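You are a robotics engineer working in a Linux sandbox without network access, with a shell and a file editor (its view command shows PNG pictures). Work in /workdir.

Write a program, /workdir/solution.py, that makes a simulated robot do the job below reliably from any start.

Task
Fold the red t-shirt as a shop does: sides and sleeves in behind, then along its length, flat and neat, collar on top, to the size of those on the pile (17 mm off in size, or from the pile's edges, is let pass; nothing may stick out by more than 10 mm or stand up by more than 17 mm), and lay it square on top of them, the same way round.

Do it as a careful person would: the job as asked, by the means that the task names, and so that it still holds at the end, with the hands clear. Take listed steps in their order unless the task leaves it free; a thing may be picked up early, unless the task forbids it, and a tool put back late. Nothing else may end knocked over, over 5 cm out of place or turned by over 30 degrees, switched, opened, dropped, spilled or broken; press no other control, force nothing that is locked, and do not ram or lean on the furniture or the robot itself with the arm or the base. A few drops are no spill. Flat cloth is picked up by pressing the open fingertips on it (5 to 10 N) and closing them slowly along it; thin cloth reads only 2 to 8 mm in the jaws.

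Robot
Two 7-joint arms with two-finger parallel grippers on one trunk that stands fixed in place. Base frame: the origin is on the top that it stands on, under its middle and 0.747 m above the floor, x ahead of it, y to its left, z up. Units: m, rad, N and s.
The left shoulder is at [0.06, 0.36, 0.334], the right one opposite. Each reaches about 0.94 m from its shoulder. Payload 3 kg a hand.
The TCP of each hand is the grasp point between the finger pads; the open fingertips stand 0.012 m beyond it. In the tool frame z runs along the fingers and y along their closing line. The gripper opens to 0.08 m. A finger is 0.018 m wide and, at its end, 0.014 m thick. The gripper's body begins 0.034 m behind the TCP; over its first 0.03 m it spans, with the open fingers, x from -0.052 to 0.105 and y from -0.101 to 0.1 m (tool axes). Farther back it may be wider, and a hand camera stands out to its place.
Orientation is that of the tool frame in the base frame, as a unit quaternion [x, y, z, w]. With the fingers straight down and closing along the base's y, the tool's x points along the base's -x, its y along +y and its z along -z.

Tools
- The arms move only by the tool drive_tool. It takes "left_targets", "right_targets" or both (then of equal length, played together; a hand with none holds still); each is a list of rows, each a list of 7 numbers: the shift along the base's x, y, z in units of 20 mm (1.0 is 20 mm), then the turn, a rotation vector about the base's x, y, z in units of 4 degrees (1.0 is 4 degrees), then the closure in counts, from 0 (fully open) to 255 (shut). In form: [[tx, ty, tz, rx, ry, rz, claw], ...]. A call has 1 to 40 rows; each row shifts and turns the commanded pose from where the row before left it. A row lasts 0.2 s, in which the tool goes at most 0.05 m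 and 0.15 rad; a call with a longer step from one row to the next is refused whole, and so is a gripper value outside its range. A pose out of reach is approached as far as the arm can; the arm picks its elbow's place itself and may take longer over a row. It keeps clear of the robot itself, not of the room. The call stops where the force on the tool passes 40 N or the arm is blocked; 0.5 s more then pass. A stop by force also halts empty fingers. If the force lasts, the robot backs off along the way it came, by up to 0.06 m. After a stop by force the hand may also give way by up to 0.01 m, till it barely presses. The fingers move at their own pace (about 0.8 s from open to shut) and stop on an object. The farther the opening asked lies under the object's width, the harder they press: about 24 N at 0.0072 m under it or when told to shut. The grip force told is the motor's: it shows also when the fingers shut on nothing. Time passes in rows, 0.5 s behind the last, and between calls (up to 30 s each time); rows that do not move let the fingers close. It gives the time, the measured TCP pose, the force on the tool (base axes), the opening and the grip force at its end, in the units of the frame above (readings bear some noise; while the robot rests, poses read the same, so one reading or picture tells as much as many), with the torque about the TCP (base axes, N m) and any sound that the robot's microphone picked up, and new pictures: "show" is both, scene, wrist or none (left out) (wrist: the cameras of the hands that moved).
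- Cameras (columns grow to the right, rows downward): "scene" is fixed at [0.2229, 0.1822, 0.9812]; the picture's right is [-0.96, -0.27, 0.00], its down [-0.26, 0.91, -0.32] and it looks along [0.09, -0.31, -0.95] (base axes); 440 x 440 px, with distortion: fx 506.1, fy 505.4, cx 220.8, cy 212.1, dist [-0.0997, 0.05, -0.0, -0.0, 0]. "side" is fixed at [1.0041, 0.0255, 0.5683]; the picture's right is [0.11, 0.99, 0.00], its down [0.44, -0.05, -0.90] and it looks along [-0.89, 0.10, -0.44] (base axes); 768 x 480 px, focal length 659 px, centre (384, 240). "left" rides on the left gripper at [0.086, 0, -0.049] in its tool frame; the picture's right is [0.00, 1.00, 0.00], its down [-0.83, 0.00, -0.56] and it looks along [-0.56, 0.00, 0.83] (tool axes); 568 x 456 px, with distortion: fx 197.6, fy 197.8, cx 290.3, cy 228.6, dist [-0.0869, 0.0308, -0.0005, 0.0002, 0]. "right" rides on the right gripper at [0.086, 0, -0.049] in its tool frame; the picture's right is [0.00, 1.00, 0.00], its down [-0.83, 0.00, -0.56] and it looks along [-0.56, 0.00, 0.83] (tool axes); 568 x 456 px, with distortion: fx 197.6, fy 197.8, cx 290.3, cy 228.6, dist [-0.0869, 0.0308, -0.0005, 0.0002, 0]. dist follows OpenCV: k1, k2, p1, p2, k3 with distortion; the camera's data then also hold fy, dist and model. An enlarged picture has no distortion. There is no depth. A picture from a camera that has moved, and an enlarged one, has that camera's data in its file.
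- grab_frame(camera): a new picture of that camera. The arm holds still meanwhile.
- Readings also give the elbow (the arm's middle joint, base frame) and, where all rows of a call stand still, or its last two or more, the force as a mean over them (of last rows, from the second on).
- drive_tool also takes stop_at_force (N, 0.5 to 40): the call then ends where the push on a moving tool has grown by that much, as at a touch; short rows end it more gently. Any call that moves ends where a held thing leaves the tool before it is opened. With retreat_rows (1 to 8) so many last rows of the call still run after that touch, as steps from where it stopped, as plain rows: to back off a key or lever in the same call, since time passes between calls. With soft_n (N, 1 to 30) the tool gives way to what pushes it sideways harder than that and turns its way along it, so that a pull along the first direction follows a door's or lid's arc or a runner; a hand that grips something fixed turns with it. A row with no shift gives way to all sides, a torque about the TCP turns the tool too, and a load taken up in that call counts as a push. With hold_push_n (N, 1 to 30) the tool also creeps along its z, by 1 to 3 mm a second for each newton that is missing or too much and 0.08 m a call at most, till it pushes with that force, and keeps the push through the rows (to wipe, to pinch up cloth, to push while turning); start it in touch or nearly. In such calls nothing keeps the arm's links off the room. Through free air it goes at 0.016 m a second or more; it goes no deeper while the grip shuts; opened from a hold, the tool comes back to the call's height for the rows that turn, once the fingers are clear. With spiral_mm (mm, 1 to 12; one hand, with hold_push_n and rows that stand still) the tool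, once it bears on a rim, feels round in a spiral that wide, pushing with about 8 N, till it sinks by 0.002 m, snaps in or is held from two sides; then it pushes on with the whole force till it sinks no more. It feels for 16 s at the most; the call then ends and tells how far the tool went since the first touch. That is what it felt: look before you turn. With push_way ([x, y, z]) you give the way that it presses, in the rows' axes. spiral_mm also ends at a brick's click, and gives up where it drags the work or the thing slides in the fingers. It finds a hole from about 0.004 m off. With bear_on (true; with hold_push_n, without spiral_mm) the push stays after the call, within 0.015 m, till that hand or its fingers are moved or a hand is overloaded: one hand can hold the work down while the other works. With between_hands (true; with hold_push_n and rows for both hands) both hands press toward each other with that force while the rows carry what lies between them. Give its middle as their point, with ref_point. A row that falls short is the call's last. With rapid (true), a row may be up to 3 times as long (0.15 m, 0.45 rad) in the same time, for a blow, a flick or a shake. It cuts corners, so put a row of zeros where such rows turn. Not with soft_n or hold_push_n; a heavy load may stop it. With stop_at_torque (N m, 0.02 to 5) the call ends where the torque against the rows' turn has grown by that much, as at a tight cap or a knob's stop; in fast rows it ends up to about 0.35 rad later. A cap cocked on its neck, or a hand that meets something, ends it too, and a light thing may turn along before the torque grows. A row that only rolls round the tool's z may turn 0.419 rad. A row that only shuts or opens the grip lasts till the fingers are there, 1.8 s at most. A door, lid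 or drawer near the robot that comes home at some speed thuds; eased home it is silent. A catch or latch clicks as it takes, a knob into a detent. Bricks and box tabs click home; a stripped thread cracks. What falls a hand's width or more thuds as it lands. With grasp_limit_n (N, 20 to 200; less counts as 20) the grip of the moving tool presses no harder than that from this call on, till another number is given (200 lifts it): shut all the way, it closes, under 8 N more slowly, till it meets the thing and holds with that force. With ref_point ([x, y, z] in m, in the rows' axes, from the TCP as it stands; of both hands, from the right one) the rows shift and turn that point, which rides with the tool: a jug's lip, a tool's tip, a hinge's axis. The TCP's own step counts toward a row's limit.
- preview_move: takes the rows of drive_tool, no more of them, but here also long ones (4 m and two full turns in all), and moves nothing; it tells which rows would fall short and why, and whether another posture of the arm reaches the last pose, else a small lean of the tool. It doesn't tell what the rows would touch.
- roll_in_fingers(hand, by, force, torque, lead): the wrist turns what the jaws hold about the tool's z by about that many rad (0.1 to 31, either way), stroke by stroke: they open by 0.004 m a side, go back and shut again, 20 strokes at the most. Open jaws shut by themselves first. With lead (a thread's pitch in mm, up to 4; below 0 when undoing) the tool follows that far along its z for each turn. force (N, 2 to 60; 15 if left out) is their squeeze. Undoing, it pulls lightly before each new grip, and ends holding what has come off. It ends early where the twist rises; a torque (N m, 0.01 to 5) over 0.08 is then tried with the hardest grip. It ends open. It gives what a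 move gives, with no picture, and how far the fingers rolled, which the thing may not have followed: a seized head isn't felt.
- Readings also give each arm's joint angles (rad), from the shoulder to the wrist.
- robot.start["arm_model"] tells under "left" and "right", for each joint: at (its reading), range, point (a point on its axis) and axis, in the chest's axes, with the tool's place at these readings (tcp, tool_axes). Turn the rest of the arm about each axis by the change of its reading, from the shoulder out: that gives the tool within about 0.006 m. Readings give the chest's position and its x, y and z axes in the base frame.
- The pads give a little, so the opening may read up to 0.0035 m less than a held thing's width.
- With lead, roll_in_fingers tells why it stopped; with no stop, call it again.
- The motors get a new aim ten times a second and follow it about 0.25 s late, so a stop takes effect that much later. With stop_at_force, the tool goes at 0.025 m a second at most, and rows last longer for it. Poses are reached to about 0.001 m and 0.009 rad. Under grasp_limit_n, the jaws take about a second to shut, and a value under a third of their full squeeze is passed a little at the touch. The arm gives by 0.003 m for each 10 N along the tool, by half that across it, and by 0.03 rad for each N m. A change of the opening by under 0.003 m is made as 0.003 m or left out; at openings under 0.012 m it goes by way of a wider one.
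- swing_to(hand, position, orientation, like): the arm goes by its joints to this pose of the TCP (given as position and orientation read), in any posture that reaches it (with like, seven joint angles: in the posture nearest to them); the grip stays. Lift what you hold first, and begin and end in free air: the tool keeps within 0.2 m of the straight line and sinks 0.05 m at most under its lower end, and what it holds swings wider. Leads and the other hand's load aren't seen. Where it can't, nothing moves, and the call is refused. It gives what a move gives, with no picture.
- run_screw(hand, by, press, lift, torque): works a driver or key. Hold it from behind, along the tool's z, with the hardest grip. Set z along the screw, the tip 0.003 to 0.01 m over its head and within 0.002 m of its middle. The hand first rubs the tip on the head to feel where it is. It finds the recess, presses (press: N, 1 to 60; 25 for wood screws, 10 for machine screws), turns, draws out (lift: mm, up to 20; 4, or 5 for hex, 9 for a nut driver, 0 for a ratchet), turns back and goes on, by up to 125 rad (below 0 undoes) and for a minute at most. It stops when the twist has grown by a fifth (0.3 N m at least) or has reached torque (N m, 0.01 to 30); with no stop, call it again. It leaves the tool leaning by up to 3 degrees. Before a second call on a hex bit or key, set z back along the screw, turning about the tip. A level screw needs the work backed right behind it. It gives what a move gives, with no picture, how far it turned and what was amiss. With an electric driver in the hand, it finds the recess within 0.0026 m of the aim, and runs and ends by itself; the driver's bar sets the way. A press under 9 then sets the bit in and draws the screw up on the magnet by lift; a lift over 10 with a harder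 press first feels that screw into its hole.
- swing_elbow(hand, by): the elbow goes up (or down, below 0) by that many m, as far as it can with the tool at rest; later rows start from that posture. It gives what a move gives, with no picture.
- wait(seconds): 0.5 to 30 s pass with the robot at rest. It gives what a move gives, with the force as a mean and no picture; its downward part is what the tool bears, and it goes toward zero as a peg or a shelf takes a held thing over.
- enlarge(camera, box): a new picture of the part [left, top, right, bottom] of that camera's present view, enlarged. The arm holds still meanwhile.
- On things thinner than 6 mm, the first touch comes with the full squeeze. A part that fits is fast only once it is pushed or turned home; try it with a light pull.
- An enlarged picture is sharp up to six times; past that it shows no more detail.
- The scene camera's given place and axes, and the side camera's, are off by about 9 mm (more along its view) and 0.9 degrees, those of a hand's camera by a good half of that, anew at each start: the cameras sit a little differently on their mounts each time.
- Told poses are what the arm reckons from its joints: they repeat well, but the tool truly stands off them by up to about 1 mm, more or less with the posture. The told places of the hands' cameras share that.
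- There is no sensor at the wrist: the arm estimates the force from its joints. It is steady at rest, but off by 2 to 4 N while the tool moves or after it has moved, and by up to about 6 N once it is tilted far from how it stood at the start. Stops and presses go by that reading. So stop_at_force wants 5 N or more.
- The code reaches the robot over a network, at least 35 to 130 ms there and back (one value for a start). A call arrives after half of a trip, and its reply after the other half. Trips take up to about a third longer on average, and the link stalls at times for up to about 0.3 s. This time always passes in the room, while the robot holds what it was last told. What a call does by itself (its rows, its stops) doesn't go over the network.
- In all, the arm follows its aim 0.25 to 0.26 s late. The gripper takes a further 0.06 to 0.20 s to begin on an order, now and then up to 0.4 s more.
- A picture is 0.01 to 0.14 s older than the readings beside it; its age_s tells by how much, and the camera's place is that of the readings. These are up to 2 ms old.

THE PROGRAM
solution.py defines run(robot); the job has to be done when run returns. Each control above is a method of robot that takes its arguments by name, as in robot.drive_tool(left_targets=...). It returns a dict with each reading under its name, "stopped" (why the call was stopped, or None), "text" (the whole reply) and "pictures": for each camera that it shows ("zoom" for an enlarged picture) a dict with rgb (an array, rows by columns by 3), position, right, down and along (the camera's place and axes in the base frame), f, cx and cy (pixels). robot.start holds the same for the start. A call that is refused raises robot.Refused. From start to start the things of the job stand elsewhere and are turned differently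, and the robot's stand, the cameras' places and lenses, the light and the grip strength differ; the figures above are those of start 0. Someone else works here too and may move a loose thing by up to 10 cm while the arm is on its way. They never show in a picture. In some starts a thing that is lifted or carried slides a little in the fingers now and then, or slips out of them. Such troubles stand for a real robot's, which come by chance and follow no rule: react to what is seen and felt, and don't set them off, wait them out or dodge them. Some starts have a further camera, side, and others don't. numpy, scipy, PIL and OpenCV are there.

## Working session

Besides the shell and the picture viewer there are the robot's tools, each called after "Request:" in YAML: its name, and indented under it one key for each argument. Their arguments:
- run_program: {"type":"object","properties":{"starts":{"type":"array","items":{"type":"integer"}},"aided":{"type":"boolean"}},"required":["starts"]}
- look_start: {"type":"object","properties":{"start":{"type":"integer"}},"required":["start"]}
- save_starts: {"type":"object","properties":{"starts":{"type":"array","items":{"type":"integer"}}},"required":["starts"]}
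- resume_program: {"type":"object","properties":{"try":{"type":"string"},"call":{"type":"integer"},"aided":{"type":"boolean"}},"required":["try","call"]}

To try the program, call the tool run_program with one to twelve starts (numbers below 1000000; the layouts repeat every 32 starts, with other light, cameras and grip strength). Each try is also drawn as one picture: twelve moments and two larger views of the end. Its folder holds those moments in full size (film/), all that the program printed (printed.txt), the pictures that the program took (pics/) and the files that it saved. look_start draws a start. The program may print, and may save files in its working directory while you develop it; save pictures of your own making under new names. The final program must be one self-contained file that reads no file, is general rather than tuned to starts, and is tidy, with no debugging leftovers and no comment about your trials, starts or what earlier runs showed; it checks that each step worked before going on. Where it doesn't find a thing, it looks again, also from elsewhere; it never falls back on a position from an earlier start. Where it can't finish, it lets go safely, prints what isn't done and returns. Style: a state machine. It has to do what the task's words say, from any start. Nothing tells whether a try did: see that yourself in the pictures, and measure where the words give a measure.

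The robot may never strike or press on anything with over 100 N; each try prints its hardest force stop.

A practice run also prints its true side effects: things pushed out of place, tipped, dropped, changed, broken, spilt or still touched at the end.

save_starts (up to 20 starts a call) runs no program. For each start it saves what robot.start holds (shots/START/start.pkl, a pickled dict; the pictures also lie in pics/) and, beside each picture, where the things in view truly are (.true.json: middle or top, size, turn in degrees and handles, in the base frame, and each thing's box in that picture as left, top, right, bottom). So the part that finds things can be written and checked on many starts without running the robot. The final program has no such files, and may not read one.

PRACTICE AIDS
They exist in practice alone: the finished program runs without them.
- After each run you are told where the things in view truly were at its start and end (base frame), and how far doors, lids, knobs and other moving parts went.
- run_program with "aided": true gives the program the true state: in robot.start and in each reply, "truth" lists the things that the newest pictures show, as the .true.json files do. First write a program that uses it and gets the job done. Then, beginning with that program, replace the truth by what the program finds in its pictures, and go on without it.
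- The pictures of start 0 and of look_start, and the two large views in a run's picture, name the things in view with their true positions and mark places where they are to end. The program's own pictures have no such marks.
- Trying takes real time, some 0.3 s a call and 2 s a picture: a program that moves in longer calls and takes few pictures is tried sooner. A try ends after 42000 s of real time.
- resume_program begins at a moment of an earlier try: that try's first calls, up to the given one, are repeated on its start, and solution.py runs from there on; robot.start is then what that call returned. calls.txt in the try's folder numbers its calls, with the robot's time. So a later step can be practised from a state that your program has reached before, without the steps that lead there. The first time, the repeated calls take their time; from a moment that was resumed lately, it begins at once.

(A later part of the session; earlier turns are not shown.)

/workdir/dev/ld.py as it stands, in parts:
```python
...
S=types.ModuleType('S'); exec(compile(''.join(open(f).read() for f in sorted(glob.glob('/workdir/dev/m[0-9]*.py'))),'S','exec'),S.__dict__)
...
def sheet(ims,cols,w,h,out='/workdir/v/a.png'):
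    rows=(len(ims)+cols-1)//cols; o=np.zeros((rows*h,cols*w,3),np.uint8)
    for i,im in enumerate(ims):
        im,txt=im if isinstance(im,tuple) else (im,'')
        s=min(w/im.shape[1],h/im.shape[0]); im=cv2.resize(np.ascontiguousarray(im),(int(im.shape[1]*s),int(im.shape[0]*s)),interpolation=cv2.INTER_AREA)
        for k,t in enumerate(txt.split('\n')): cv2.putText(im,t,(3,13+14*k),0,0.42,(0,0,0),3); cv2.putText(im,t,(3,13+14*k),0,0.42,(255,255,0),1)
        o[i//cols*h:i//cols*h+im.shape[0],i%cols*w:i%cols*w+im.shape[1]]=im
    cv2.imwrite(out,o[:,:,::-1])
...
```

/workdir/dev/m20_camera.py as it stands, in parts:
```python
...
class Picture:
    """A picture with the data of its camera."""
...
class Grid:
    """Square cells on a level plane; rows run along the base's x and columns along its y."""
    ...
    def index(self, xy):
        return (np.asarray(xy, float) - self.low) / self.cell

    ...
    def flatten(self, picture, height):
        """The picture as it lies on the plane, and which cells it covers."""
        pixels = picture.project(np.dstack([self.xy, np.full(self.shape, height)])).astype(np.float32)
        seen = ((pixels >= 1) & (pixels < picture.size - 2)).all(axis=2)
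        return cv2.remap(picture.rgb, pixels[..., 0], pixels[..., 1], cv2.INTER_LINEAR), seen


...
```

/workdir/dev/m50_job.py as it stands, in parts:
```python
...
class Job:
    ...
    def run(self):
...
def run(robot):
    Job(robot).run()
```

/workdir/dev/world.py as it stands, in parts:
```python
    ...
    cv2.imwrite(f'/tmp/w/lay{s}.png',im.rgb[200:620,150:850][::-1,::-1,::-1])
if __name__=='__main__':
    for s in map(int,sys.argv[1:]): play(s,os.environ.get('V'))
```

Request:
run_program:
  starts: [448,449,450,451,452,453,454,455,456,457,458,459]

```text
start 448: the program ran to its end; ended at 498 s after 351 calls; force stops 0; side effects: none; picture: runs/087_start448/film.png
truly, at the start (base frame, m): red t-shirt middle [0.292, 0.045, 0.014], its own corners (two of the hem, then the upper outer ends) [[0.328, 0.087, -0.004], [0.291, 0.038, -0.006], [0.236, 0.087, -0.006], [0.38, -0.041, -0.006]], the middle of its top edge [0.265, -0.006, -0.005], 22% lying open; folded blue t-shirt middle [0.279, 0.497, 0.045], turned 71.0 degrees; folded yellow t-shirt middle [0.271, 0.503, 0.023], turned 72.0 degrees; folded green t-shirt middle [0.275, 0.494, 0.003], turned 70.0 degrees
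truly, at the end (base frame, m): red t-shirt middle [0.29, 0.494, 0.069], its own corners (two of the hem, then the upper outer ends) [[0.212, 0.499, 0.059], [0.246, 0.565, 0.063], [0.229, 0.454, 0.073], [0.3, 0.502, 0.06]], the middle of its top edge [0.184, 0.529, 0.057], 26% lying open
edges beyond those of the pile: [[-13, -4], [-1, -4]] mm, sticking out: 4 mm, standing up: 26 mm
edges beyond those of the pile: [[-5, -2], [-1, -7]] mm, sticking out: 2 mm, standing up: 16 mm
edges beyond those of the pile: [[-4, -2], [-1, -7]] mm, sticking out: 2 mm, standing up: 16 mm
edges beyond those of the pile: [[-4, -1], [-1, -7]] mm, sticking out: 2 mm, standing up: 13 mm
Done: the red t-shirt lies folded on the pile.

start 449: the program ran to its end; ended at 2174 s after 1435 calls; force stops 3, the hardest at 54 N; side effects: none; picture: runs/087_start449/film.png
truly, at the start (base frame, m): red t-shirt middle [0.221, 0.137, 0.02], its own corners (two of the hem, then the upper outer ends) [[0.274, 0.153, 0.001], [0.216, 0.132, 0.0], [0.197, 0.203, -0.001], [0.248, 0.017, -0.001]], the middle of its top edge [0.17, 0.109, 0.0], 22% lying open; folded blue t-shirt middle [0.216, 0.567, 0.05], turned 83.0 degrees
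truly, at the end (base frame, m): red t-shirt middle [0.231, 0.568, 0.073], its own corners (two of the hem, then the upper outer ends) [[0.167, 0.563, 0.062], [0.171, 0.58, 0.066], [0.159, 0.538, 0.065], [0.223, 0.619, 0.081]], the middle of its top edge [0.127, 0.573, 0.062], 26% lying open
edges beyond those of the pile: [[-14, -3], [13, 0]] mm, sticking out: 9 mm, standing up: 20 mm
edges beyond those of the pile: [[-7, -3], [14, -1]] mm, sticking out: 7 mm, standing up: 12 mm
edges beyond those of the pile: [[-5, -3], [14, -1]] mm, sticking out: 7 mm, standing up: 12 mm
edges beyond those of the pile: [[-6, -1], [14, 0]] mm, sticking out: 7 mm, standing up: 13 mm
check_pile: the t-shirt does not lie flat and square on the pile
slide: the t-shirt is no longer where it was seen
carry: the t-shirt is no longer where it was seen
edges beyond those of the pile: [[-11, -15], [3, -8]] mm, sticking out: 10 mm, standing up: 28 mm
edges beyond those of the pile: [[-7, -6], [4, -7]] mm, sticking out: 11 mm, standing up: 24 mm
edges beyond those of the pile: [[-4, -3], [3, -7]] mm, sticking out: 7 mm, standing up: 19 mm
edges beyond those of the pile: [[-4, -3], [4, -7]] mm, sticking out: 7 mm, standing up: 18 mm
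check_pile: the t-shirt does not lie flat and square on the pile
slide: the t-shirt is no longer where it was seen
edges beyond those of the pile: [[-6, -7], [2, -11]] mm, sticking out: 7 mm, standing up: 26 mm
edges beyond those of the pile: [[0, -6], [2, -10]] mm, sticking out: 5 mm, standing up: 17 mm
edges beyond those of the pile: [[4, -4], [3, -10]] mm, sticking out: 8 mm, standing up: 17 mm
edges beyond those of the pile: [[4, -2], [5, -10]] mm, sticking out: 9 mm, standing up: 14 mm
edges beyond those of the pile: [[3, 0], [0, -1]] mm, sticking out: 9 mm, standing up: 15 mm
edges beyond those of the pile: [[4, -2], [1, -1]] mm, sticking out: 10 mm, standing up: 14 mm
edges beyond those of the pile: [[4, -1], [1, -1]] mm, sticking out: 10 mm, standing up: 14 mm
Done: the red t-shirt lies folded on the pile.

start 450: the program ran to its end; ended at 967 s after 575 calls; force stops 0; side effects: none; picture: runs/087_start450/film.png
truly, at the start (base frame, m): red t-shirt middle [0.213, -0.05, 0.017], its own corners (two of the hem, then the upper outer ends) [[0.266, -0.033, -0.002], [0.208, -0.056, -0.003], [0.188, 0.015, -0.004], [0.244, -0.17, -0.004]], the middle of its top edge [0.164, -0.08, -0.003], 22% lying open; folded blue t-shirt middle [0.4, 0.418, 0.047], turned 72.0 degrees; folded yellow t-shirt middle [0.391, 0.425, 0.026], turned 73.0 degrees; folded green t-shirt middle [0.396, 0.419, 0.005], turned 70.0 degrees
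truly, at the end (base frame, m): red t-shirt middle [0.414, 0.418, 0.07], its own corners (two of the hem, then the upper outer ends) [[0.349, 0.415, 0.066], [0.368, 0.446, 0.064], [0.367, 0.385, 0.077], [0.387, 0.473, 0.067]], the middle of its top edge [0.325, 0.464, 0.06], 25% lying open; folded blue t-shirt middle [0.4, 0.418, 0.047], turned 72.0 degrees; folded yellow t-shirt middle [0.391, 0.425, 0.026], turned 73.0 degrees; folded green t-shirt middle [0.396, 0.419, 0.005], turned 70.0 degrees
edges beyond those of the pile: [[-4, 0], [10, -7]] mm, sticking out: 2 mm, standing up: 24 mm
edges beyond those of the pile: [[5, 0], [10, -8]] mm, sticking out: 2 mm, standing up: 20 mm
edges beyond those of the pile: [[7, 0], [10, -7]] mm, sticking out: 2 mm, standing up: 12 mm
edges beyond those of the pile: [[7, 0], [11, -8]] mm, sticking out: 3 mm, standing up: 11 mm
Done: the red t-shirt lies folded on the pile.

start 451: the program ran to its end; ended at 530 s after 395 calls; force stops 0; side effects: none; picture: runs/087_start451/film.png
truly, at the start (base frame, m): red t-shirt middle [0.212, 0.062, 0.018], its own corners (two of the hem, then the upper outer ends) [[0.259, 0.093, -0.001], [0.209, 0.056, -0.003], [0.17, 0.119, -0.003], [0.273, -0.045, -0.003]], the middle of its top edge [0.172, 0.021, -0.002], 22% lying open; folded blue t-shirt middle [0.334, 0.395, 0.048], turned 63.0 degrees; folded yellow t-shirt middle [0.327, 0.401, 0.027], turned 65.0 degrees; folded green t-shirt middle [0.33, 0.392, 0.006], turned 62.0 degrees
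truly, at the end (base frame, m): red t-shirt middle [0.344, 0.391, 0.071], its own corners (two of the hem, then the upper outer ends) [[0.267, 0.403, 0.067], [0.295, 0.449, 0.066], [0.347, 0.437, 0.067], [0.342, 0.455, 0.073]], the middle of its top edge [0.241, 0.422, 0.062], 27% lying open; folded blue t-shirt middle [0.334, 0.395, 0.048], turned 63.0 degrees; folded yellow t-shirt middle [0.327, 0.401, 0.027], turned 64.0 degrees; folded green t-shirt middle [0.33, 0.392, 0.006], turned 62.0 degrees
edges beyond those of the pile: [[-5, -2], [-3, 0]] mm, sticking out: 2 mm, standing up: 21 mm
edges beyond those of the pile: [[-3, -1], [-1, 0]] mm, sticking out: 3 mm, standing up: 14 mm
edges beyond those of the pile: [[-2, -1], [-1, 0]] mm, sticking out: 2 mm, standing up: 13 mm
edges beyond those of the pile: [[-1, -1], [-1, 0]] mm, sticking out: 2 mm, standing up: 14 mm
edges beyond those of the pile: [[-1, -1], [0, 0]] mm, sticking out: 3 mm, standing up: 14 mm
Done: the red t-shirt lies folded on the pile.

start 452: the program ran to its end; ended at 1881 s after 1260 calls; force stops 1, the hardest at 49 N; side effects: none; picture: runs/087_start452/film.png
truly, at the start (base frame, m): red t-shirt middle [0.212, -0.065, 0.018], its own corners (two of the hem, then the upper outer ends) [[0.169, -0.1, -0.001], [0.215, -0.058, -0.002], [0.259, -0.117, -0.002], [0.142, 0.036, -0.002]], the middle of its top edge [0.248, -0.02, -0.002], 22% lying open; folded blue t-shirt middle [0.342, -0.422, 0.048], turned -82.0 degrees; folded yellow t-shirt middle [0.353, -0.425, 0.027], turned -81.0 degrees; folded green t-shirt middle [0.347, -0.423, 0.007], turned -84.0 degrees
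truly, at the end (base frame, m): red t-shirt middle [0.339, -0.426, 0.071], its own corners (two of the hem, then the upper outer ends) [[0.431, -0.39, 0.072], [0.438, -0.415, 0.07], [0.35, -0.434, 0.067], [0.366, -0.476, 0.072]], the middle of its top edge [0.44, -0.395, 0.071], 24% lying open
edges beyond those of the pile: [[-21, 16], [-1, 2]] mm, sticking out: 4 mm, standing up: 19 mm
edges beyond those of the pile: [[-12, 16], [-3, 2]] mm, sticking out: 3 mm, standing up: 13 mm
edges beyond those of the pile: [[-11, 16], [-1, 4]] mm, sticking out: 3 mm, standing up: 10 mm
check_pile: the t-shirt does not lie flat and square on the pile
edges beyond those of the pile: [[2, -2], [-6, 5]] mm, sticking out: 5 mm, standing up: 21 mm
edges beyond those of the pile: [[10, 0], [-6, 4]] mm, sticking out: 6 mm, standing up: 14 mm
edges beyond those of the pile: [[11, 3], [-5, 5]] mm, sticking out: 4 mm, standing up: 12 mm
edges beyond those of the pile: [[11, 5], [-5, 6]] mm, sticking out: 4 mm, standing up: 12 mm
check_pile: the t-shirt does not lie flat and square on the pile
edges beyond those of the pile: [[-12, -4], [-2, -6]] mm, sticking out: 3 mm, standing up: 19 mm
edges beyond those of the pile: [[-6, -4], [-2, -6]] mm, sticking out: 4 mm, standing up: 15 mm
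edges beyond those of the pile: [[-5, -3], [-4, -5]] mm, sticking out: 5 mm, standing up: 13 mm
edges beyond those of the pile: [[-4, -3], [-4, -6]] mm, sticking out: 4 mm, standing up: 13 mm
edges beyond those of the pile: [[-2, -5], [-4, -5]] mm, sticking out: 5 mm, standing up: 13 mm
edges beyond those of the pile: [[-2, -3], [-3, -5]] mm, sticking out: 5 mm, standing up: 12 mm
edges beyond those of the pile: [[-1, -3], [-4, -5]] mm, sticking out: 4 mm, standing up: 13 mm
Done: the red t-shirt lies folded on the pile.

start 453: the program ran to its end; ended at 1416 s after 939 calls; force stops 3, the hardest at 59 N; side effects: none; picture: runs/087_start453/film.png
truly, at the start (base frame, m): red t-shirt middle [0.187, 0.141, 0.017], its own corners (two of the hem, then the upper outer ends) [[0.14, 0.112, -0.002], [0.19, 0.147, -0.003], [0.227, 0.084, -0.004], [0.129, 0.25, -0.003]], the middle of its top edge [0.228, 0.182, -0.003], 22% lying open; folded blue t-shirt middle [0.189, -0.14, 0.047], turned -75.0 degrees; folded yellow t-shirt middle [0.199, -0.142, 0.026], turned -73.0 degrees
truly, at the end (base frame, m): red t-shirt middle [0.175, -0.153, 0.07], its own corners (two of the hem, then the upper outer ends) [[0.241, -0.144, 0.067], [0.249, -0.161, 0.064], [0.19, -0.099, 0.072], [0.178, -0.155, 0.066]], the middle of its top edge [0.283, -0.134, 0.059], 26% lying open
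spread: a pinch took no cloth
smooth: a move was stopped: stopped in row 6 (left hand): the force on the tool passed its limit at 59 N (the readings are from after the stop); the commanded pose is now the measured one
fold_length: a pinch took no cloth
edges beyond those of the pile: [[-8, -6], [-2, -7]] mm, sticking out: 4 mm, standing up: 25 mm
edges beyond those of the pile: [[3, -4], [-3, -7]] mm, sticking out: 2 mm, standing up: 19 mm
edges beyond those of the pile: [[2, 1], [-2, -8]] mm, sticking out: 2 mm, standing up: 17 mm
edges beyond those of the pile: [[3, 2], [-2, -7]] mm, sticking out: 2 mm, standing up: 15 mm
edges beyond those of the pile: [[5, 2], [-6, -6]] mm, sticking out: 4 mm, standing up: 16 mm
edges beyond those of the pile: [[5, 3], [-6, -6]] mm, sticking out: 4 mm, standing up: 15 mm
edges beyond those of the pile: [[6, 2], [-6, -6]] mm, sticking out: 4 mm, standing up: 14 mm
Done: the red t-shirt lies folded on the pile.

start 454: the program ran to its end; ended at 613 s after 450 calls; force stops 0; side effects: none; picture: runs/087_start454/film.png
truly, at the start (base frame, m): red t-shirt middle [0.223, -0.052, 0.021], its own corners (two of the hem, then the upper outer ends) [[0.271, -0.025, 0.003], [0.219, -0.059, 0.001], [0.185, 0.007, 0.001], [0.276, -0.164, 0.001]], the middle of its top edge [0.18, -0.091, 0.001], 22% lying open; folded blue t-shirt middle [0.306, 0.247, 0.052], turned 106.0 degrees; folded yellow t-shirt middle [0.295, 0.242, 0.03], turned 107.0 degrees; folded green t-shirt middle [0.302, 0.238, 0.01], turned 104.0 degrees
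truly, at the end (base frame, m): red t-shirt middle [0.321, 0.264, 0.074], its own corners (two of the hem, then the upper outer ends) [[0.245, 0.23, 0.073], [0.231, 0.273, 0.071], [0.287, 0.231, 0.073], [0.286, 0.32, 0.075]], the middle of its top edge [0.227, 0.217, 0.064], 26% lying open; folded blue t-shirt middle [0.307, 0.258, 0.052], turned 105.0 degrees; folded yellow t-shirt middle [0.296, 0.251, 0.03], turned 107.0 degrees; folded green t-shirt middle [0.303, 0.247, 0.01], turned 104.0 degrees
slide: the t-shirt is no longer where it was seen
edges beyond those of the pile: [[-9, -12], [3, -10]] mm, sticking out: 3 mm, standing up: 27 mm
edges beyond those of the pile: [[0, -12], [3, -10]] mm, sticking out: 6 mm, standing up: 13 mm
edges beyond those of the pile: [[3, -12], [3, -10]] mm, sticking out: 6 mm, standing up: 12 mm
edges beyond those of the pile: [[5, -12], [3, -10]] mm, sticking out: 7 mm, standing up: 12 mm
edges beyond those of the pile: [[-2, -6], [-4, -3]] mm, sticking out: 3 mm, standing up: 13 mm
edges beyond those of the pile: [[-2, -4], [-3, -3]] mm, sticking out: 3 mm, standing up: 10 mm
Done: the red t-shirt lies folded on the pile.

start 455: the program ran to its end; ended at 694 s after 440 calls; force stops 2, the hardest at 40 N; side effects: none; picture: runs/087_start455/film.png
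truly, at the start (base frame, m): red t-shirt middle [0.155, -0.117, 0.017], its own corners (two of the hem, then the upper outer ends) [[0.114, -0.155, -0.002], [0.157, -0.11, -0.003], [0.206, -0.165, -0.004], [0.076, -0.022, -0.003]], the middle of its top edge [0.187, -0.069, -0.003], 22% lying open; folded blue t-shirt middle [0.374, -0.514, 0.047], turned -105.0 degrees; folded yellow t-shirt middle [0.382, -0.517, 0.026], turned -103.0 degrees; folded green t-shirt middle [0.376, -0.509, 0.005], turned -106.0 degrees
truly, at the end (base frame, m): red t-shirt middle [0.359, -0.498, 0.069], its own corners (two of the hem, then the upper outer ends) [[0.438, -0.485, 0.062], [0.434, -0.546, 0.062], [0.399, -0.49, 0.072], [0.406, -0.451, 0.067]], the middle of its top edge [0.467, -0.542, 0.059], 28% lying open
fetch_pile: a move was stopped: stopped in row 6 (right hand): the force on the tool passed its limit at 40 N (the readings are from after the stop); the commanded pose is now the measured one
edges beyond those of the pile: [[-2, -2], [2, 0]] mm, sticking out: 4 mm, standing up: 16 mm
edges beyond those of the pile: [[6, -2], [2, 0]] mm, sticking out: 4 mm, standing up: 15 mm
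edges beyond those of the pile: [[6, 0], [2, 0]] mm, sticking out: 4 mm, standing up: 15 mm
edges beyond those of the pile: [[6, 0], [3, 0]] mm, sticking out: 4 mm, standing up: 13 mm
edges beyond those of the pile: [[6, 0], [3, 0]] mm, sticking out: 4 mm, standing up: 12 mm
edges beyond those of the pile: [[6, 4], [6, 5]] mm, sticking out: 5 mm, standing up: 13 mm
edges beyond those of the pile: [[7, 4], [6, 5]] mm, sticking out: 4 mm, standing up: 11 mm
Done: the red t-shirt lies folded on the pile.

start 456: the program ran to its end; ended at 470 s after 336 calls; force stops 0; side effects: none; picture: runs/087_start456/film.png
truly, at the start (base frame, m): red t-shirt middle [0.248, 0.117, 0.021], its own corners (two of the hem, then the upper outer ends) [[0.303, 0.129, 0.002], [0.243, 0.112, 0.001], [0.229, 0.184, 0.001], [0.267, -0.005, 0.001]], the middle of its top edge [0.196, 0.092, 0.001], 22% lying open; folded blue t-shirt middle [0.229, 0.558, 0.051], turned 63.0 degrees; folded yellow t-shirt middle [0.223, 0.561, 0.03], turned 64.0 degrees; folded green t-shirt middle [0.226, 0.553, 0.01], turned 62.0 degrees
truly, at the end (base frame, m): red t-shirt middle [0.241, 0.553, 0.074], its own corners (two of the hem, then the upper outer ends) [[0.161, 0.565, 0.077], [0.164, 0.604, 0.074], [0.187, 0.533, 0.079], [0.235, 0.621, 0.08]], the middle of its top edge [0.15, 0.597, 0.063], 27% lying open
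edges beyond those of the pile: [[-16, -5], [3, 2]] mm, sticking out: 4 mm, standing up: 27 mm
edges beyond those of the pile: [[-4, -3], [3, -1]] mm, sticking out: 2 mm, standing up: 14 mm
edges beyond those of the pile: [[-3, -3], [4, -1]] mm, sticking out: 3 mm, standing up: 11 mm
edges beyond those of the pile: [[1, -4], [1, 2]] mm, sticking out: 3 mm, standing up: 11 mm
Done: the red t-shirt lies folded on the pile.

start 457: the program ran to its end; ended at 551 s after 389 calls; force stops 2, the hardest at 47 N; side effects: none; picture: runs/087_start457/film.png
truly, at the start (base frame, m): red t-shirt middle [0.252, 0.116, 0.019], its own corners (two of the hem, then the upper outer ends) [[0.302, 0.139, 0.0], [0.248, 0.11, -0.001], [0.219, 0.178, -0.002], [0.296, 0.001, -0.001]], the middle of its top edge [0.206, 0.081, -0.001], 22% lying open; folded blue t-shirt middle [0.193, 0.572, 0.049], turned 83.0 degrees; folded yellow t-shirt middle [0.183, 0.578, 0.028], turned 84.0 degrees; folded green t-shirt middle [0.189, 0.574, 0.007], turned 82.0 degrees
truly, at the end (base frame, m): red t-shirt middle [0.207, 0.564, 0.071], its own corners (two of the hem, then the upper outer ends) [[0.139, 0.55, 0.068], [0.139, 0.577, 0.068], [0.165, 0.505, 0.08], [0.155, 0.64, 0.07]], the middle of its top edge [0.084, 0.568, 0.061], 27% lying open
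edges beyond those of the pile: [[-2, 2], [-6, 1]] mm, sticking out: 6 mm, standing up: 26 mm
edges beyond those of the pile: [[3, 3], [-6, 1]] mm, sticking out: 4 mm, standing up: 12 mm
edges beyond those of the pile: [[4, 6], [-6, 0]] mm, sticking out: 3 mm, standing up: 7 mm
edges beyond those of the pile: [[8, 6], [-4, -4]] mm, sticking out: 3 mm, standing up: 10 mm
Done: the red t-shirt lies folded on the pile.

start 458: the program ran to its end; ended at 154 s after 135 calls; force stops 0; side effects: red tee on the floor; picture: runs/087_start458/film.png
truly, at the start (base frame, m): red t-shirt middle [0.216, 0.098, 0.018], its own corners (two of the hem, then the upper outer ends) [[0.263, 0.129, 0.0], [0.213, 0.092, -0.002], [0.174, 0.155, -0.002], [0.277, -0.008, -0.002]], the middle of its top edge [0.176, 0.057, -0.001], 22% lying open; folded blue t-shirt middle [0.304, 0.532, 0.049], turned 82.0 degrees; folded yellow t-shirt middle [0.291, 0.533, 0.027], turned 83.0 degrees; folded green t-shirt middle [0.297, 0.529, 0.007], turned 81.0 degrees
truly, at the end (base frame, m): red t-shirt middle [0.488, 0.095, -0.727], its own corners (two of the hem, then the upper outer ends) [[0.56, 0.054, -0.74], [0.604, 0.228, -0.735], [0.504, 0.267, -0.742], [0.391, -0.112, -0.728]], the middle of its top edge [0.471, 0.06, -0.742], 35% lying open
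inspect: the red t-shirt is not in sight
Not done: the t-shirt is not folded.

start 459: the program ran to its end; ended at 899 s after 582 calls; force stops 3, the hardest at 56 N; side effects: red tee on the floor; picture: runs/087_start459/film.png
truly, at the start (base frame, m): red t-shirt middle [0.235, 0.182, 0.018], its own corners (two of the hem, then the upper outer ends) [[0.289, 0.194, 0.0], [0.23, 0.177, -0.002], [0.215, 0.249, -0.002], [0.254, 0.06, -0.002]], the middle of its top edge [0.183, 0.157, -0.002], 22% lying open; folded blue t-shirt middle [0.192, 0.569, 0.049], turned 102.0 degrees; folded yellow t-shirt middle [0.182, 0.572, 0.027], turned 104.0 degrees; folded green t-shirt middle [0.189, 0.566, 0.007], turned 101.0 degrees
truly, at the end (base frame, m): red t-shirt middle [0.452, 0.105, -0.723], its own corners (two of the hem, then the upper outer ends) [[0.465, -0.054, -0.742], [0.396, 0.129, -0.742], [0.453, 0.324, -0.737], [0.531, 0.147, -0.742]], the middle of its top edge [0.44, 0.152, -0.742], 31% lying open; folded blue t-shirt middle [0.193, 0.564, 0.049], turned 101.0 degrees; folded yellow t-shirt middle [0.182, 0.566, 0.027], turned 102.0 degrees; folded green t-shirt middle [0.189, 0.56, 0.007], turned 100.0 degrees
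edges beyond those of the pile: [[-11, -5], [4, -5]] mm, sticking out: 2 mm, standing up: 27 mm
edges beyond those of the pile: [[2, -4], [4, -5]] mm, sticking out: 3 mm, standing up: 20 mm
edges beyond those of the pile: [[3, -3], [5, -5]] mm, sticking out: 4 mm, standing up: 18 mm
edges beyond those of the pile: [[3, -4], [5, -5]] mm, sticking out: 4 mm, standing up: 17 mm
check_pile: the t-shirt does not lie flat and square on the pile
check_folds: the red t-shirt is not in sight
Not done: the t-shirt is not folded.
```

View /workdir/runs/087_start458/film.png

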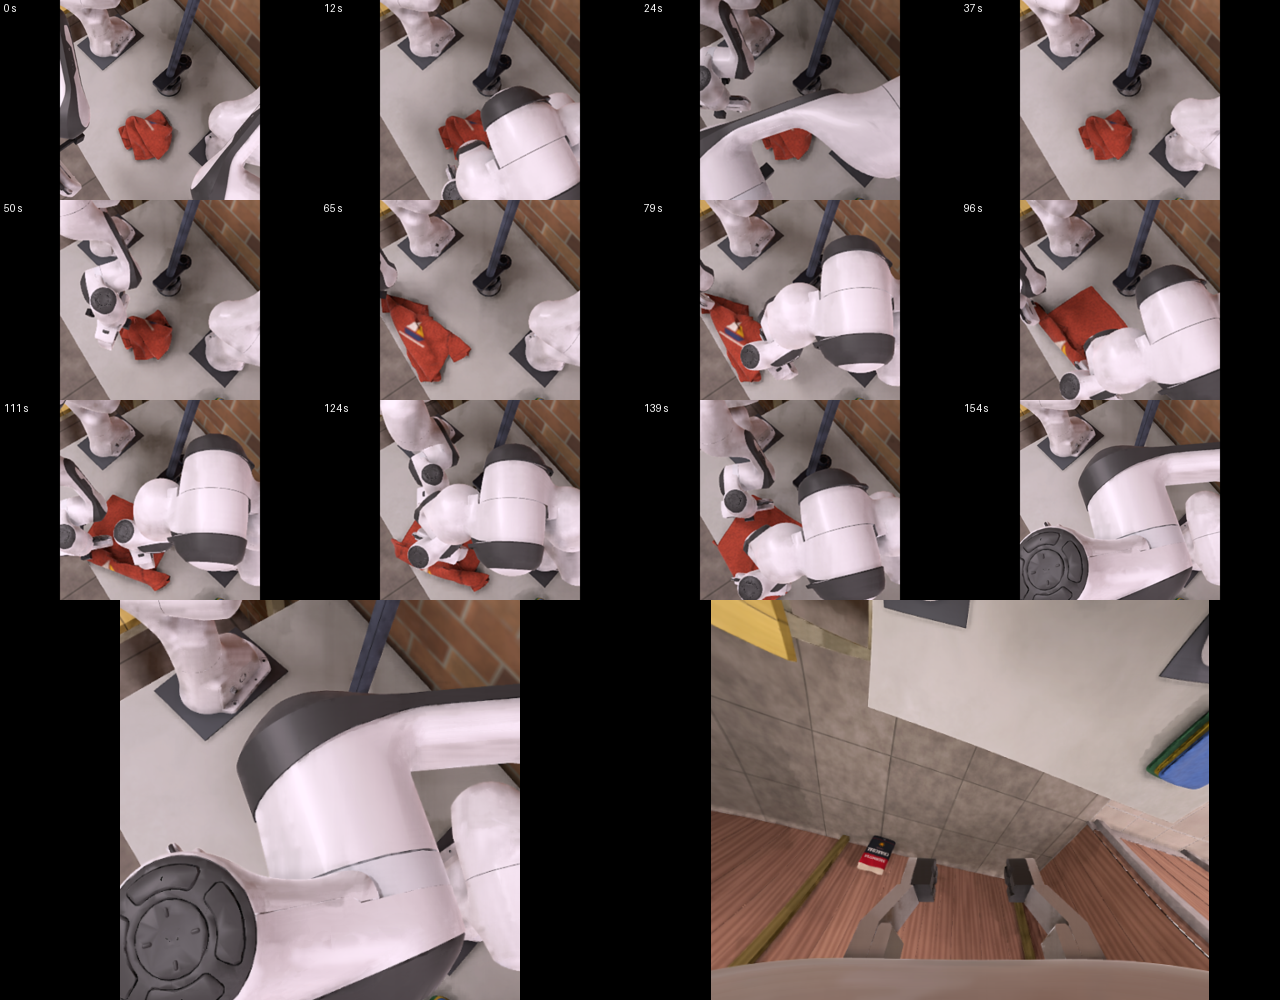

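```bash
cd /workdir/runs; cp ../solution.py ../dev/old/solution_087.py; ls 087_start458 087_start458/film; ls 087_start458/pics | tail -40 | tr '\n' ' '; tail -60 087_start458/calls.txt | cut -c1-150
```

```text
087_start458:
calls.txt
film
film.png
pics
printed.txt
solution.py

087_start458/film:
00_0s.png
01_12s.png
02_24s.png
03_37s.png
04_50s.png
05_65s.png
06_79s.png
07_96s.png
08_111s.png
09_124s.png
10_139s.png
11_154s.png
111_left.json 111_left.png 112_right.json 112_right.png 113_zoom.json 113_zoom.png 114_zoom.json 114_zoom.png 118_right.json 118_right.png 119_left.json 119_left.png 129_left.json 129_left.png 130_right.json 130_right.png 131_zoom.json 131_zoom.png 132_zoom.json 132_zoom.png 134_right.json 134_right.png 135_left.json 135_left.png 144_left.json 144_left.png 145_right.json 145_right.png 148_left.json 148_left.png 149_right.json 149_right.png 151_left.json 151_left.png 152_right.json 152_right.png 154_left.json 154_left.png 155_right.json 155_right.png 76 82.9 s drive_tool
77 90.8 s drive_tool
78 96.2 s drive_tool
79 97.9 s drive_tool
80 99.7 s drive_tool
81 99.8 s grab_frame
82 99.8 s grab_frame
83 99.9 s enlarge
84 100.0 s enlarge
85 104.3 s drive_tool
86 104.4 s grab_frame
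87 104.4 s grab_frame
88 106.4 s drive_tool
89 107.2 s drive_tool
90 107.9 s drive_tool
91 108.7 s drive_tool
92 110.7 s drive_tool
93 112.1 s drive_tool
94 114.3 s drive_tool
95 114.3 s grab_frame
96 114.4 s grab_frame
97 114.5 s enlarge
98 114.5 s enlarge
99 117.3 s swing_to
100 119.2 s swing_to
101 119.2 s grab_frame
102 119.3 s grab_frame
103 121.3 s drive_tool
104 122.0 s drive_tool
105 122.8 s drive_tool
106 123.5 s drive_tool
107 127.5 s drive_tool
108 129.2 s drive_tool
109 131.5 s drive_tool
110 131.6 s grab_frame
111 131.6 s grab_frame
112 131.7 s enlarge
113 131.8 s enlarge
114 134.2 s drive_tool
115 134.3 s grab_frame
116 134.5 s grab_frame
117 136.4 s drive_tool
118 137.2 s drive_tool
119 137.9 s drive_tool
120 138.7 s drive_tool
121 141.5 s drive_tool
122 142.8 s drive_tool
123 144.8 s drive_tool
124 144.9 s grab_frame
125 144.9 s grab_frame
126 146.3 s drive_tool
127 146.4 s grab_frame
128 146.4 s grab_frame
129 148.8 s drive_tool
130 148.8 s grab_frame
131 148.9 s grab_frame
132 151.5 s drive_tool
133 151.5 s grab_frame
134 151.6 s grab_frame
135 153.5 s drive_tool
```

```bash
cd /workdir/dev; cat ../runs/087_start458/pics/129_left.json; echo; ls ../runs/087_start459/pics/*.png | xargs -n1 basename | sort -n | tail -28 | tr '\n' ' '; tail -44 ../runs/087_start459/calls.txt | tr '\n' ';'; sed -n 1,60p m20_camera.py
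```

```text
{"position": [0.3588, 0.2007, 0.4439], "right": [-0.002, 1.0, 0.0063], "down": [0.9601, 0.0002, 0.2798], "along": [0.2798, 0.0066, -0.9601], "f": 197.6, "cx": 290.3, "cy": 228.6, "fy": 197.8, "dist": [-0.0869, 0.0308, -0.0005, 0.0002, 0], "model": "radial", "age_s": 0.116}
558_left.png 559_right.png 560_zoom.png 561_zoom.png 563_left.png 564_right.png 573_left.png 574_right.png 575_zoom.png 576_zoom.png 578_left.png 579_right.png 588_left.png 589_right.png 590_zoom.png 591_zoom.png 593_left.png 594_right.png 603_left.png 604_right.png 606_left.png 607_right.png 609_left.png 610_right.png 612_left.png 613_right.png 630_left.png 631_zoom.png 539 826.4 s drive_tool;540 826.4 s grab_frame;541 826.5 s grab_frame;542 826.6 s enlarge;543 826.6 s enlarge;544 839.3 s drive_tool;545 839.4 s grab_frame;546 839.5 s grab_frame;547 841.5 s drive_tool;548 842.5 s drive_tool;549 843.3 s drive_tool;550 855.1 s drive_tool;551 858.5 s drive_tool;552 864.9 s drive_tool;553 867.9 s drive_tool;554 868.0 s grab_frame;555 868.0 s grab_frame;556 869.4 s drive_tool;557 869.5 s grab_frame;558 869.6 s grab_frame;559 871.3 s drive_tool;560 871.4 s grab_frame;561 871.5 s grab_frame;562 873.4 s drive_tool;563 873.5 s grab_frame;564 873.6 s grab_frame;565 875.0 s drive_tool;566 876.4 s drive_tool;567 878.9 s drive_tool;568 881.7 s drive_tool;569 884.2 s drive_tool;570 885.0 s drive_tool;571 885.8 s drive_tool;572 886.5 s drive_tool;573 887.3 s drive_tool;574 888.1 s drive_tool;575 888.8 s drive_tool;576 889.6 s drive_tool;577 890.4 s drive_tool;578 895.8 s drive_tool;579 897.1 s drive_tool;580 898.7 s drive_tool;581 898.8 s grab_frame;582 898.9 s enlarge;
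# ----------------------------------------------------------------------------------------------
# Pictures
# ----------------------------------------------------------------------------------------------

class Picture:
    """A picture with the data of its camera."""

    def __init__(self, data):
        self.rgb = np.ascontiguousarray(data["rgb"], np.uint8)
        self.position = np.array(data["position"], float)
        self.axes = np.array([data["right"], data["down"], data["along"]], float)
        self.focal = np.array([data["f"], data.get("fy", data["f"])], float)
        self.centre = np.array([data["cx"], data["cy"]], float)
        self.dist = np.array(data.get("dist", np.zeros(5)), float)
        self.size = np.array(self.rgb.shape[1::-1])

    def project(self, points):
        local = (np.asarray(points, float) - self.position) @ self.axes.T
        depth = np.maximum(local[..., 2], 1e-3)
        x, y = local[..., 0] / depth, local[..., 1] / depth
        k1, k2, p1, p2, k3 = self.dist
        r2 = x * x + y * y
        gain = 1 + r2 * (k1 + r2 * (k2 + r2 * k3))
        bent = np.stack([x * gain + 2 * p1 * x * y + p2 * (r2 + 2 * x * x),
                         y * gain + p1 * (r2 + 2 * y * y) + 2 * p2 * x * y], -1)
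        return np.where(((local[..., 2] > 0.01) & (r2 < 6))[..., None], bent * self.focal + self.centre, -1e4)

    def unhidden(self, points):
        """Which of these points a hand's camera sees clear of its own fingers."""
        local = (points - self.position) @ self.axes.T
        return local[..., 1] < 0.26 * local[..., 2]

    def correct(self, pose, shift, turn):
        """Shifts a hand's camera, and turns it about the fingertips, by amounts given in tool axes."""
        spin = Rotation.from_rotvec(rotation(pose) @ turn)
        self.position = pose[:3] + spin.apply(self.position + rotation(pose) @ shift - pose[:3])
        self.axes = spin.apply(self.axes)


class Grid:
    """Square cells on a level plane; rows run along the base's x and columns along its y."""

    def __init__(self, low, high, cell):
        self.low, self.cell = np.array(low, float), cell
        self.shape = tuple(int(round(n)) for n in (np.array(high) - self.low) / cell)
        self.xy = self.low + np.moveaxis(np.indices(self.shape), 0, -1) * cell

    def index(self, xy):
        return (np.asarray(xy, float) - self.low) / self.cell

    def sample(self, layer, xy, outside=0.0):
        where = self.index(xy)
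        return ndimage.map_coordinates(layer, [where[..., 0], where[..., 1]], order=1, cval=outside)

    def disc(self, radius):
        n = 2 * max(1, int(round(radius / self.cell))) + 1
        return cv2.getStructuringElement(cv2.MORPH_ELLIPSE, (n, n))

    def flatten(self, picture, height):
```

View /workdir/runs/087_start459/film.png

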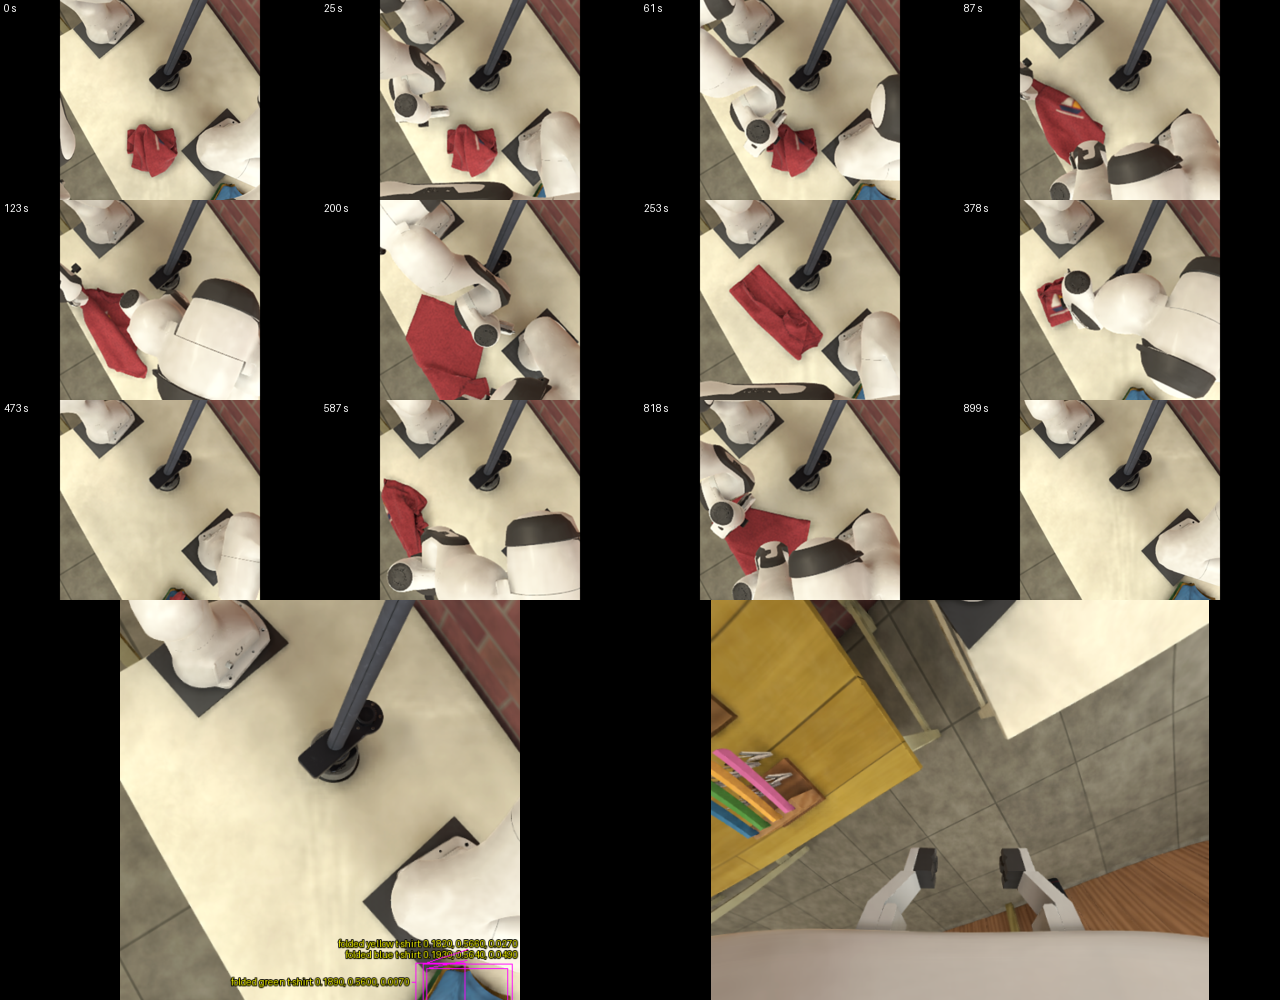

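```bash
cd /workdir/dev; cat > top.py <<'E'
"""top views from an unaided run's pictures: top.py RUN:n,n,n ..."""
from ld import *
import json
def load(run,n):
    f,=glob.glob(f'/workdir/runs/{run}/pics/{n:03d}_*.png'); d=json.load(open(f[:-3]+'json')); d['rgb']=cv2.imread(f)[:,:,::-1]; return S.Picture(d)
def top(run,n,h=-0.003):
    g=S.Grid((-0.05,-0.4),(0.65,0.5),0.002); rgb,seen=g.flatten(load(run,n),h); im=np.ascontiguousarray(rgb*seen[...,None])
    for x in np.arange(0,0.61,0.1):
        for y in np.arange(-0.3,0.41,0.1):
            i,j=g.index([x,y]); cv2.circle(im,(int(j),int(i)),2 if abs(y)>.01 else 3,(0,0,255),-1)
    return im[::-1,::-1],f'{run[-3:]} {n}'
if __name__=='__main__':
    sheet([top(a.split(':')[0],int(n)) for a in sys.argv[1:] for n in a.split(':')[1].split(',')],3,450,350)
E
ls ../runs/087_start458/pics/*_left.png | xargs -n1 basename | sort -n | tail -12 | tr '\n' ' '; python3 top.py 087_start458:94,111,129 087_start459:558,573,588
```

```text
074_left.png 080_left.png 095_left.png 101_left.png 111_left.png 119_left.png 129_left.png 135_left.png 144_left.png 148_left.png 151_left.png 154_left.png Traceback (most recent call last):
  File "/workdir/dev/top.py", line 13, in <module>
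    sheet([top(a.split(':')[0],int(n)) for a in sys.argv[1:] for n in a.split(':')[1].split(',')],3,450,350)
           ~~~^^^^^^^^^^^^^^^^^^^^^^^^
  File "/workdir/dev/top.py", line 7, in top
    g=S.Grid((-0.05,-0.4),(0.65,0.5),0.002); rgb,seen=g.flatten(load(run,n),h); im=np.ascontiguousarray(rgb*seen[...,None])
                                                                ~~~~^^^^^^^
  File "/workdir/dev/top.py", line 5, in load
    f,=glob.glob(f'/workdir/runs/{run}/pics/{n:03d}_*.png'); d=json.load(open(f[:-3]+'json')); d['rgb']=cv2.imread(f)[:,:,::-1]; return S.Picture(d)
    ^^
ValueError: not enough values to unpack (expected 1, got 0)
```

```bash
cd /workdir/dev; python3 top.py 087_start458:95,111,129 087_start459:558,573,588
```

```text
(no output)
```

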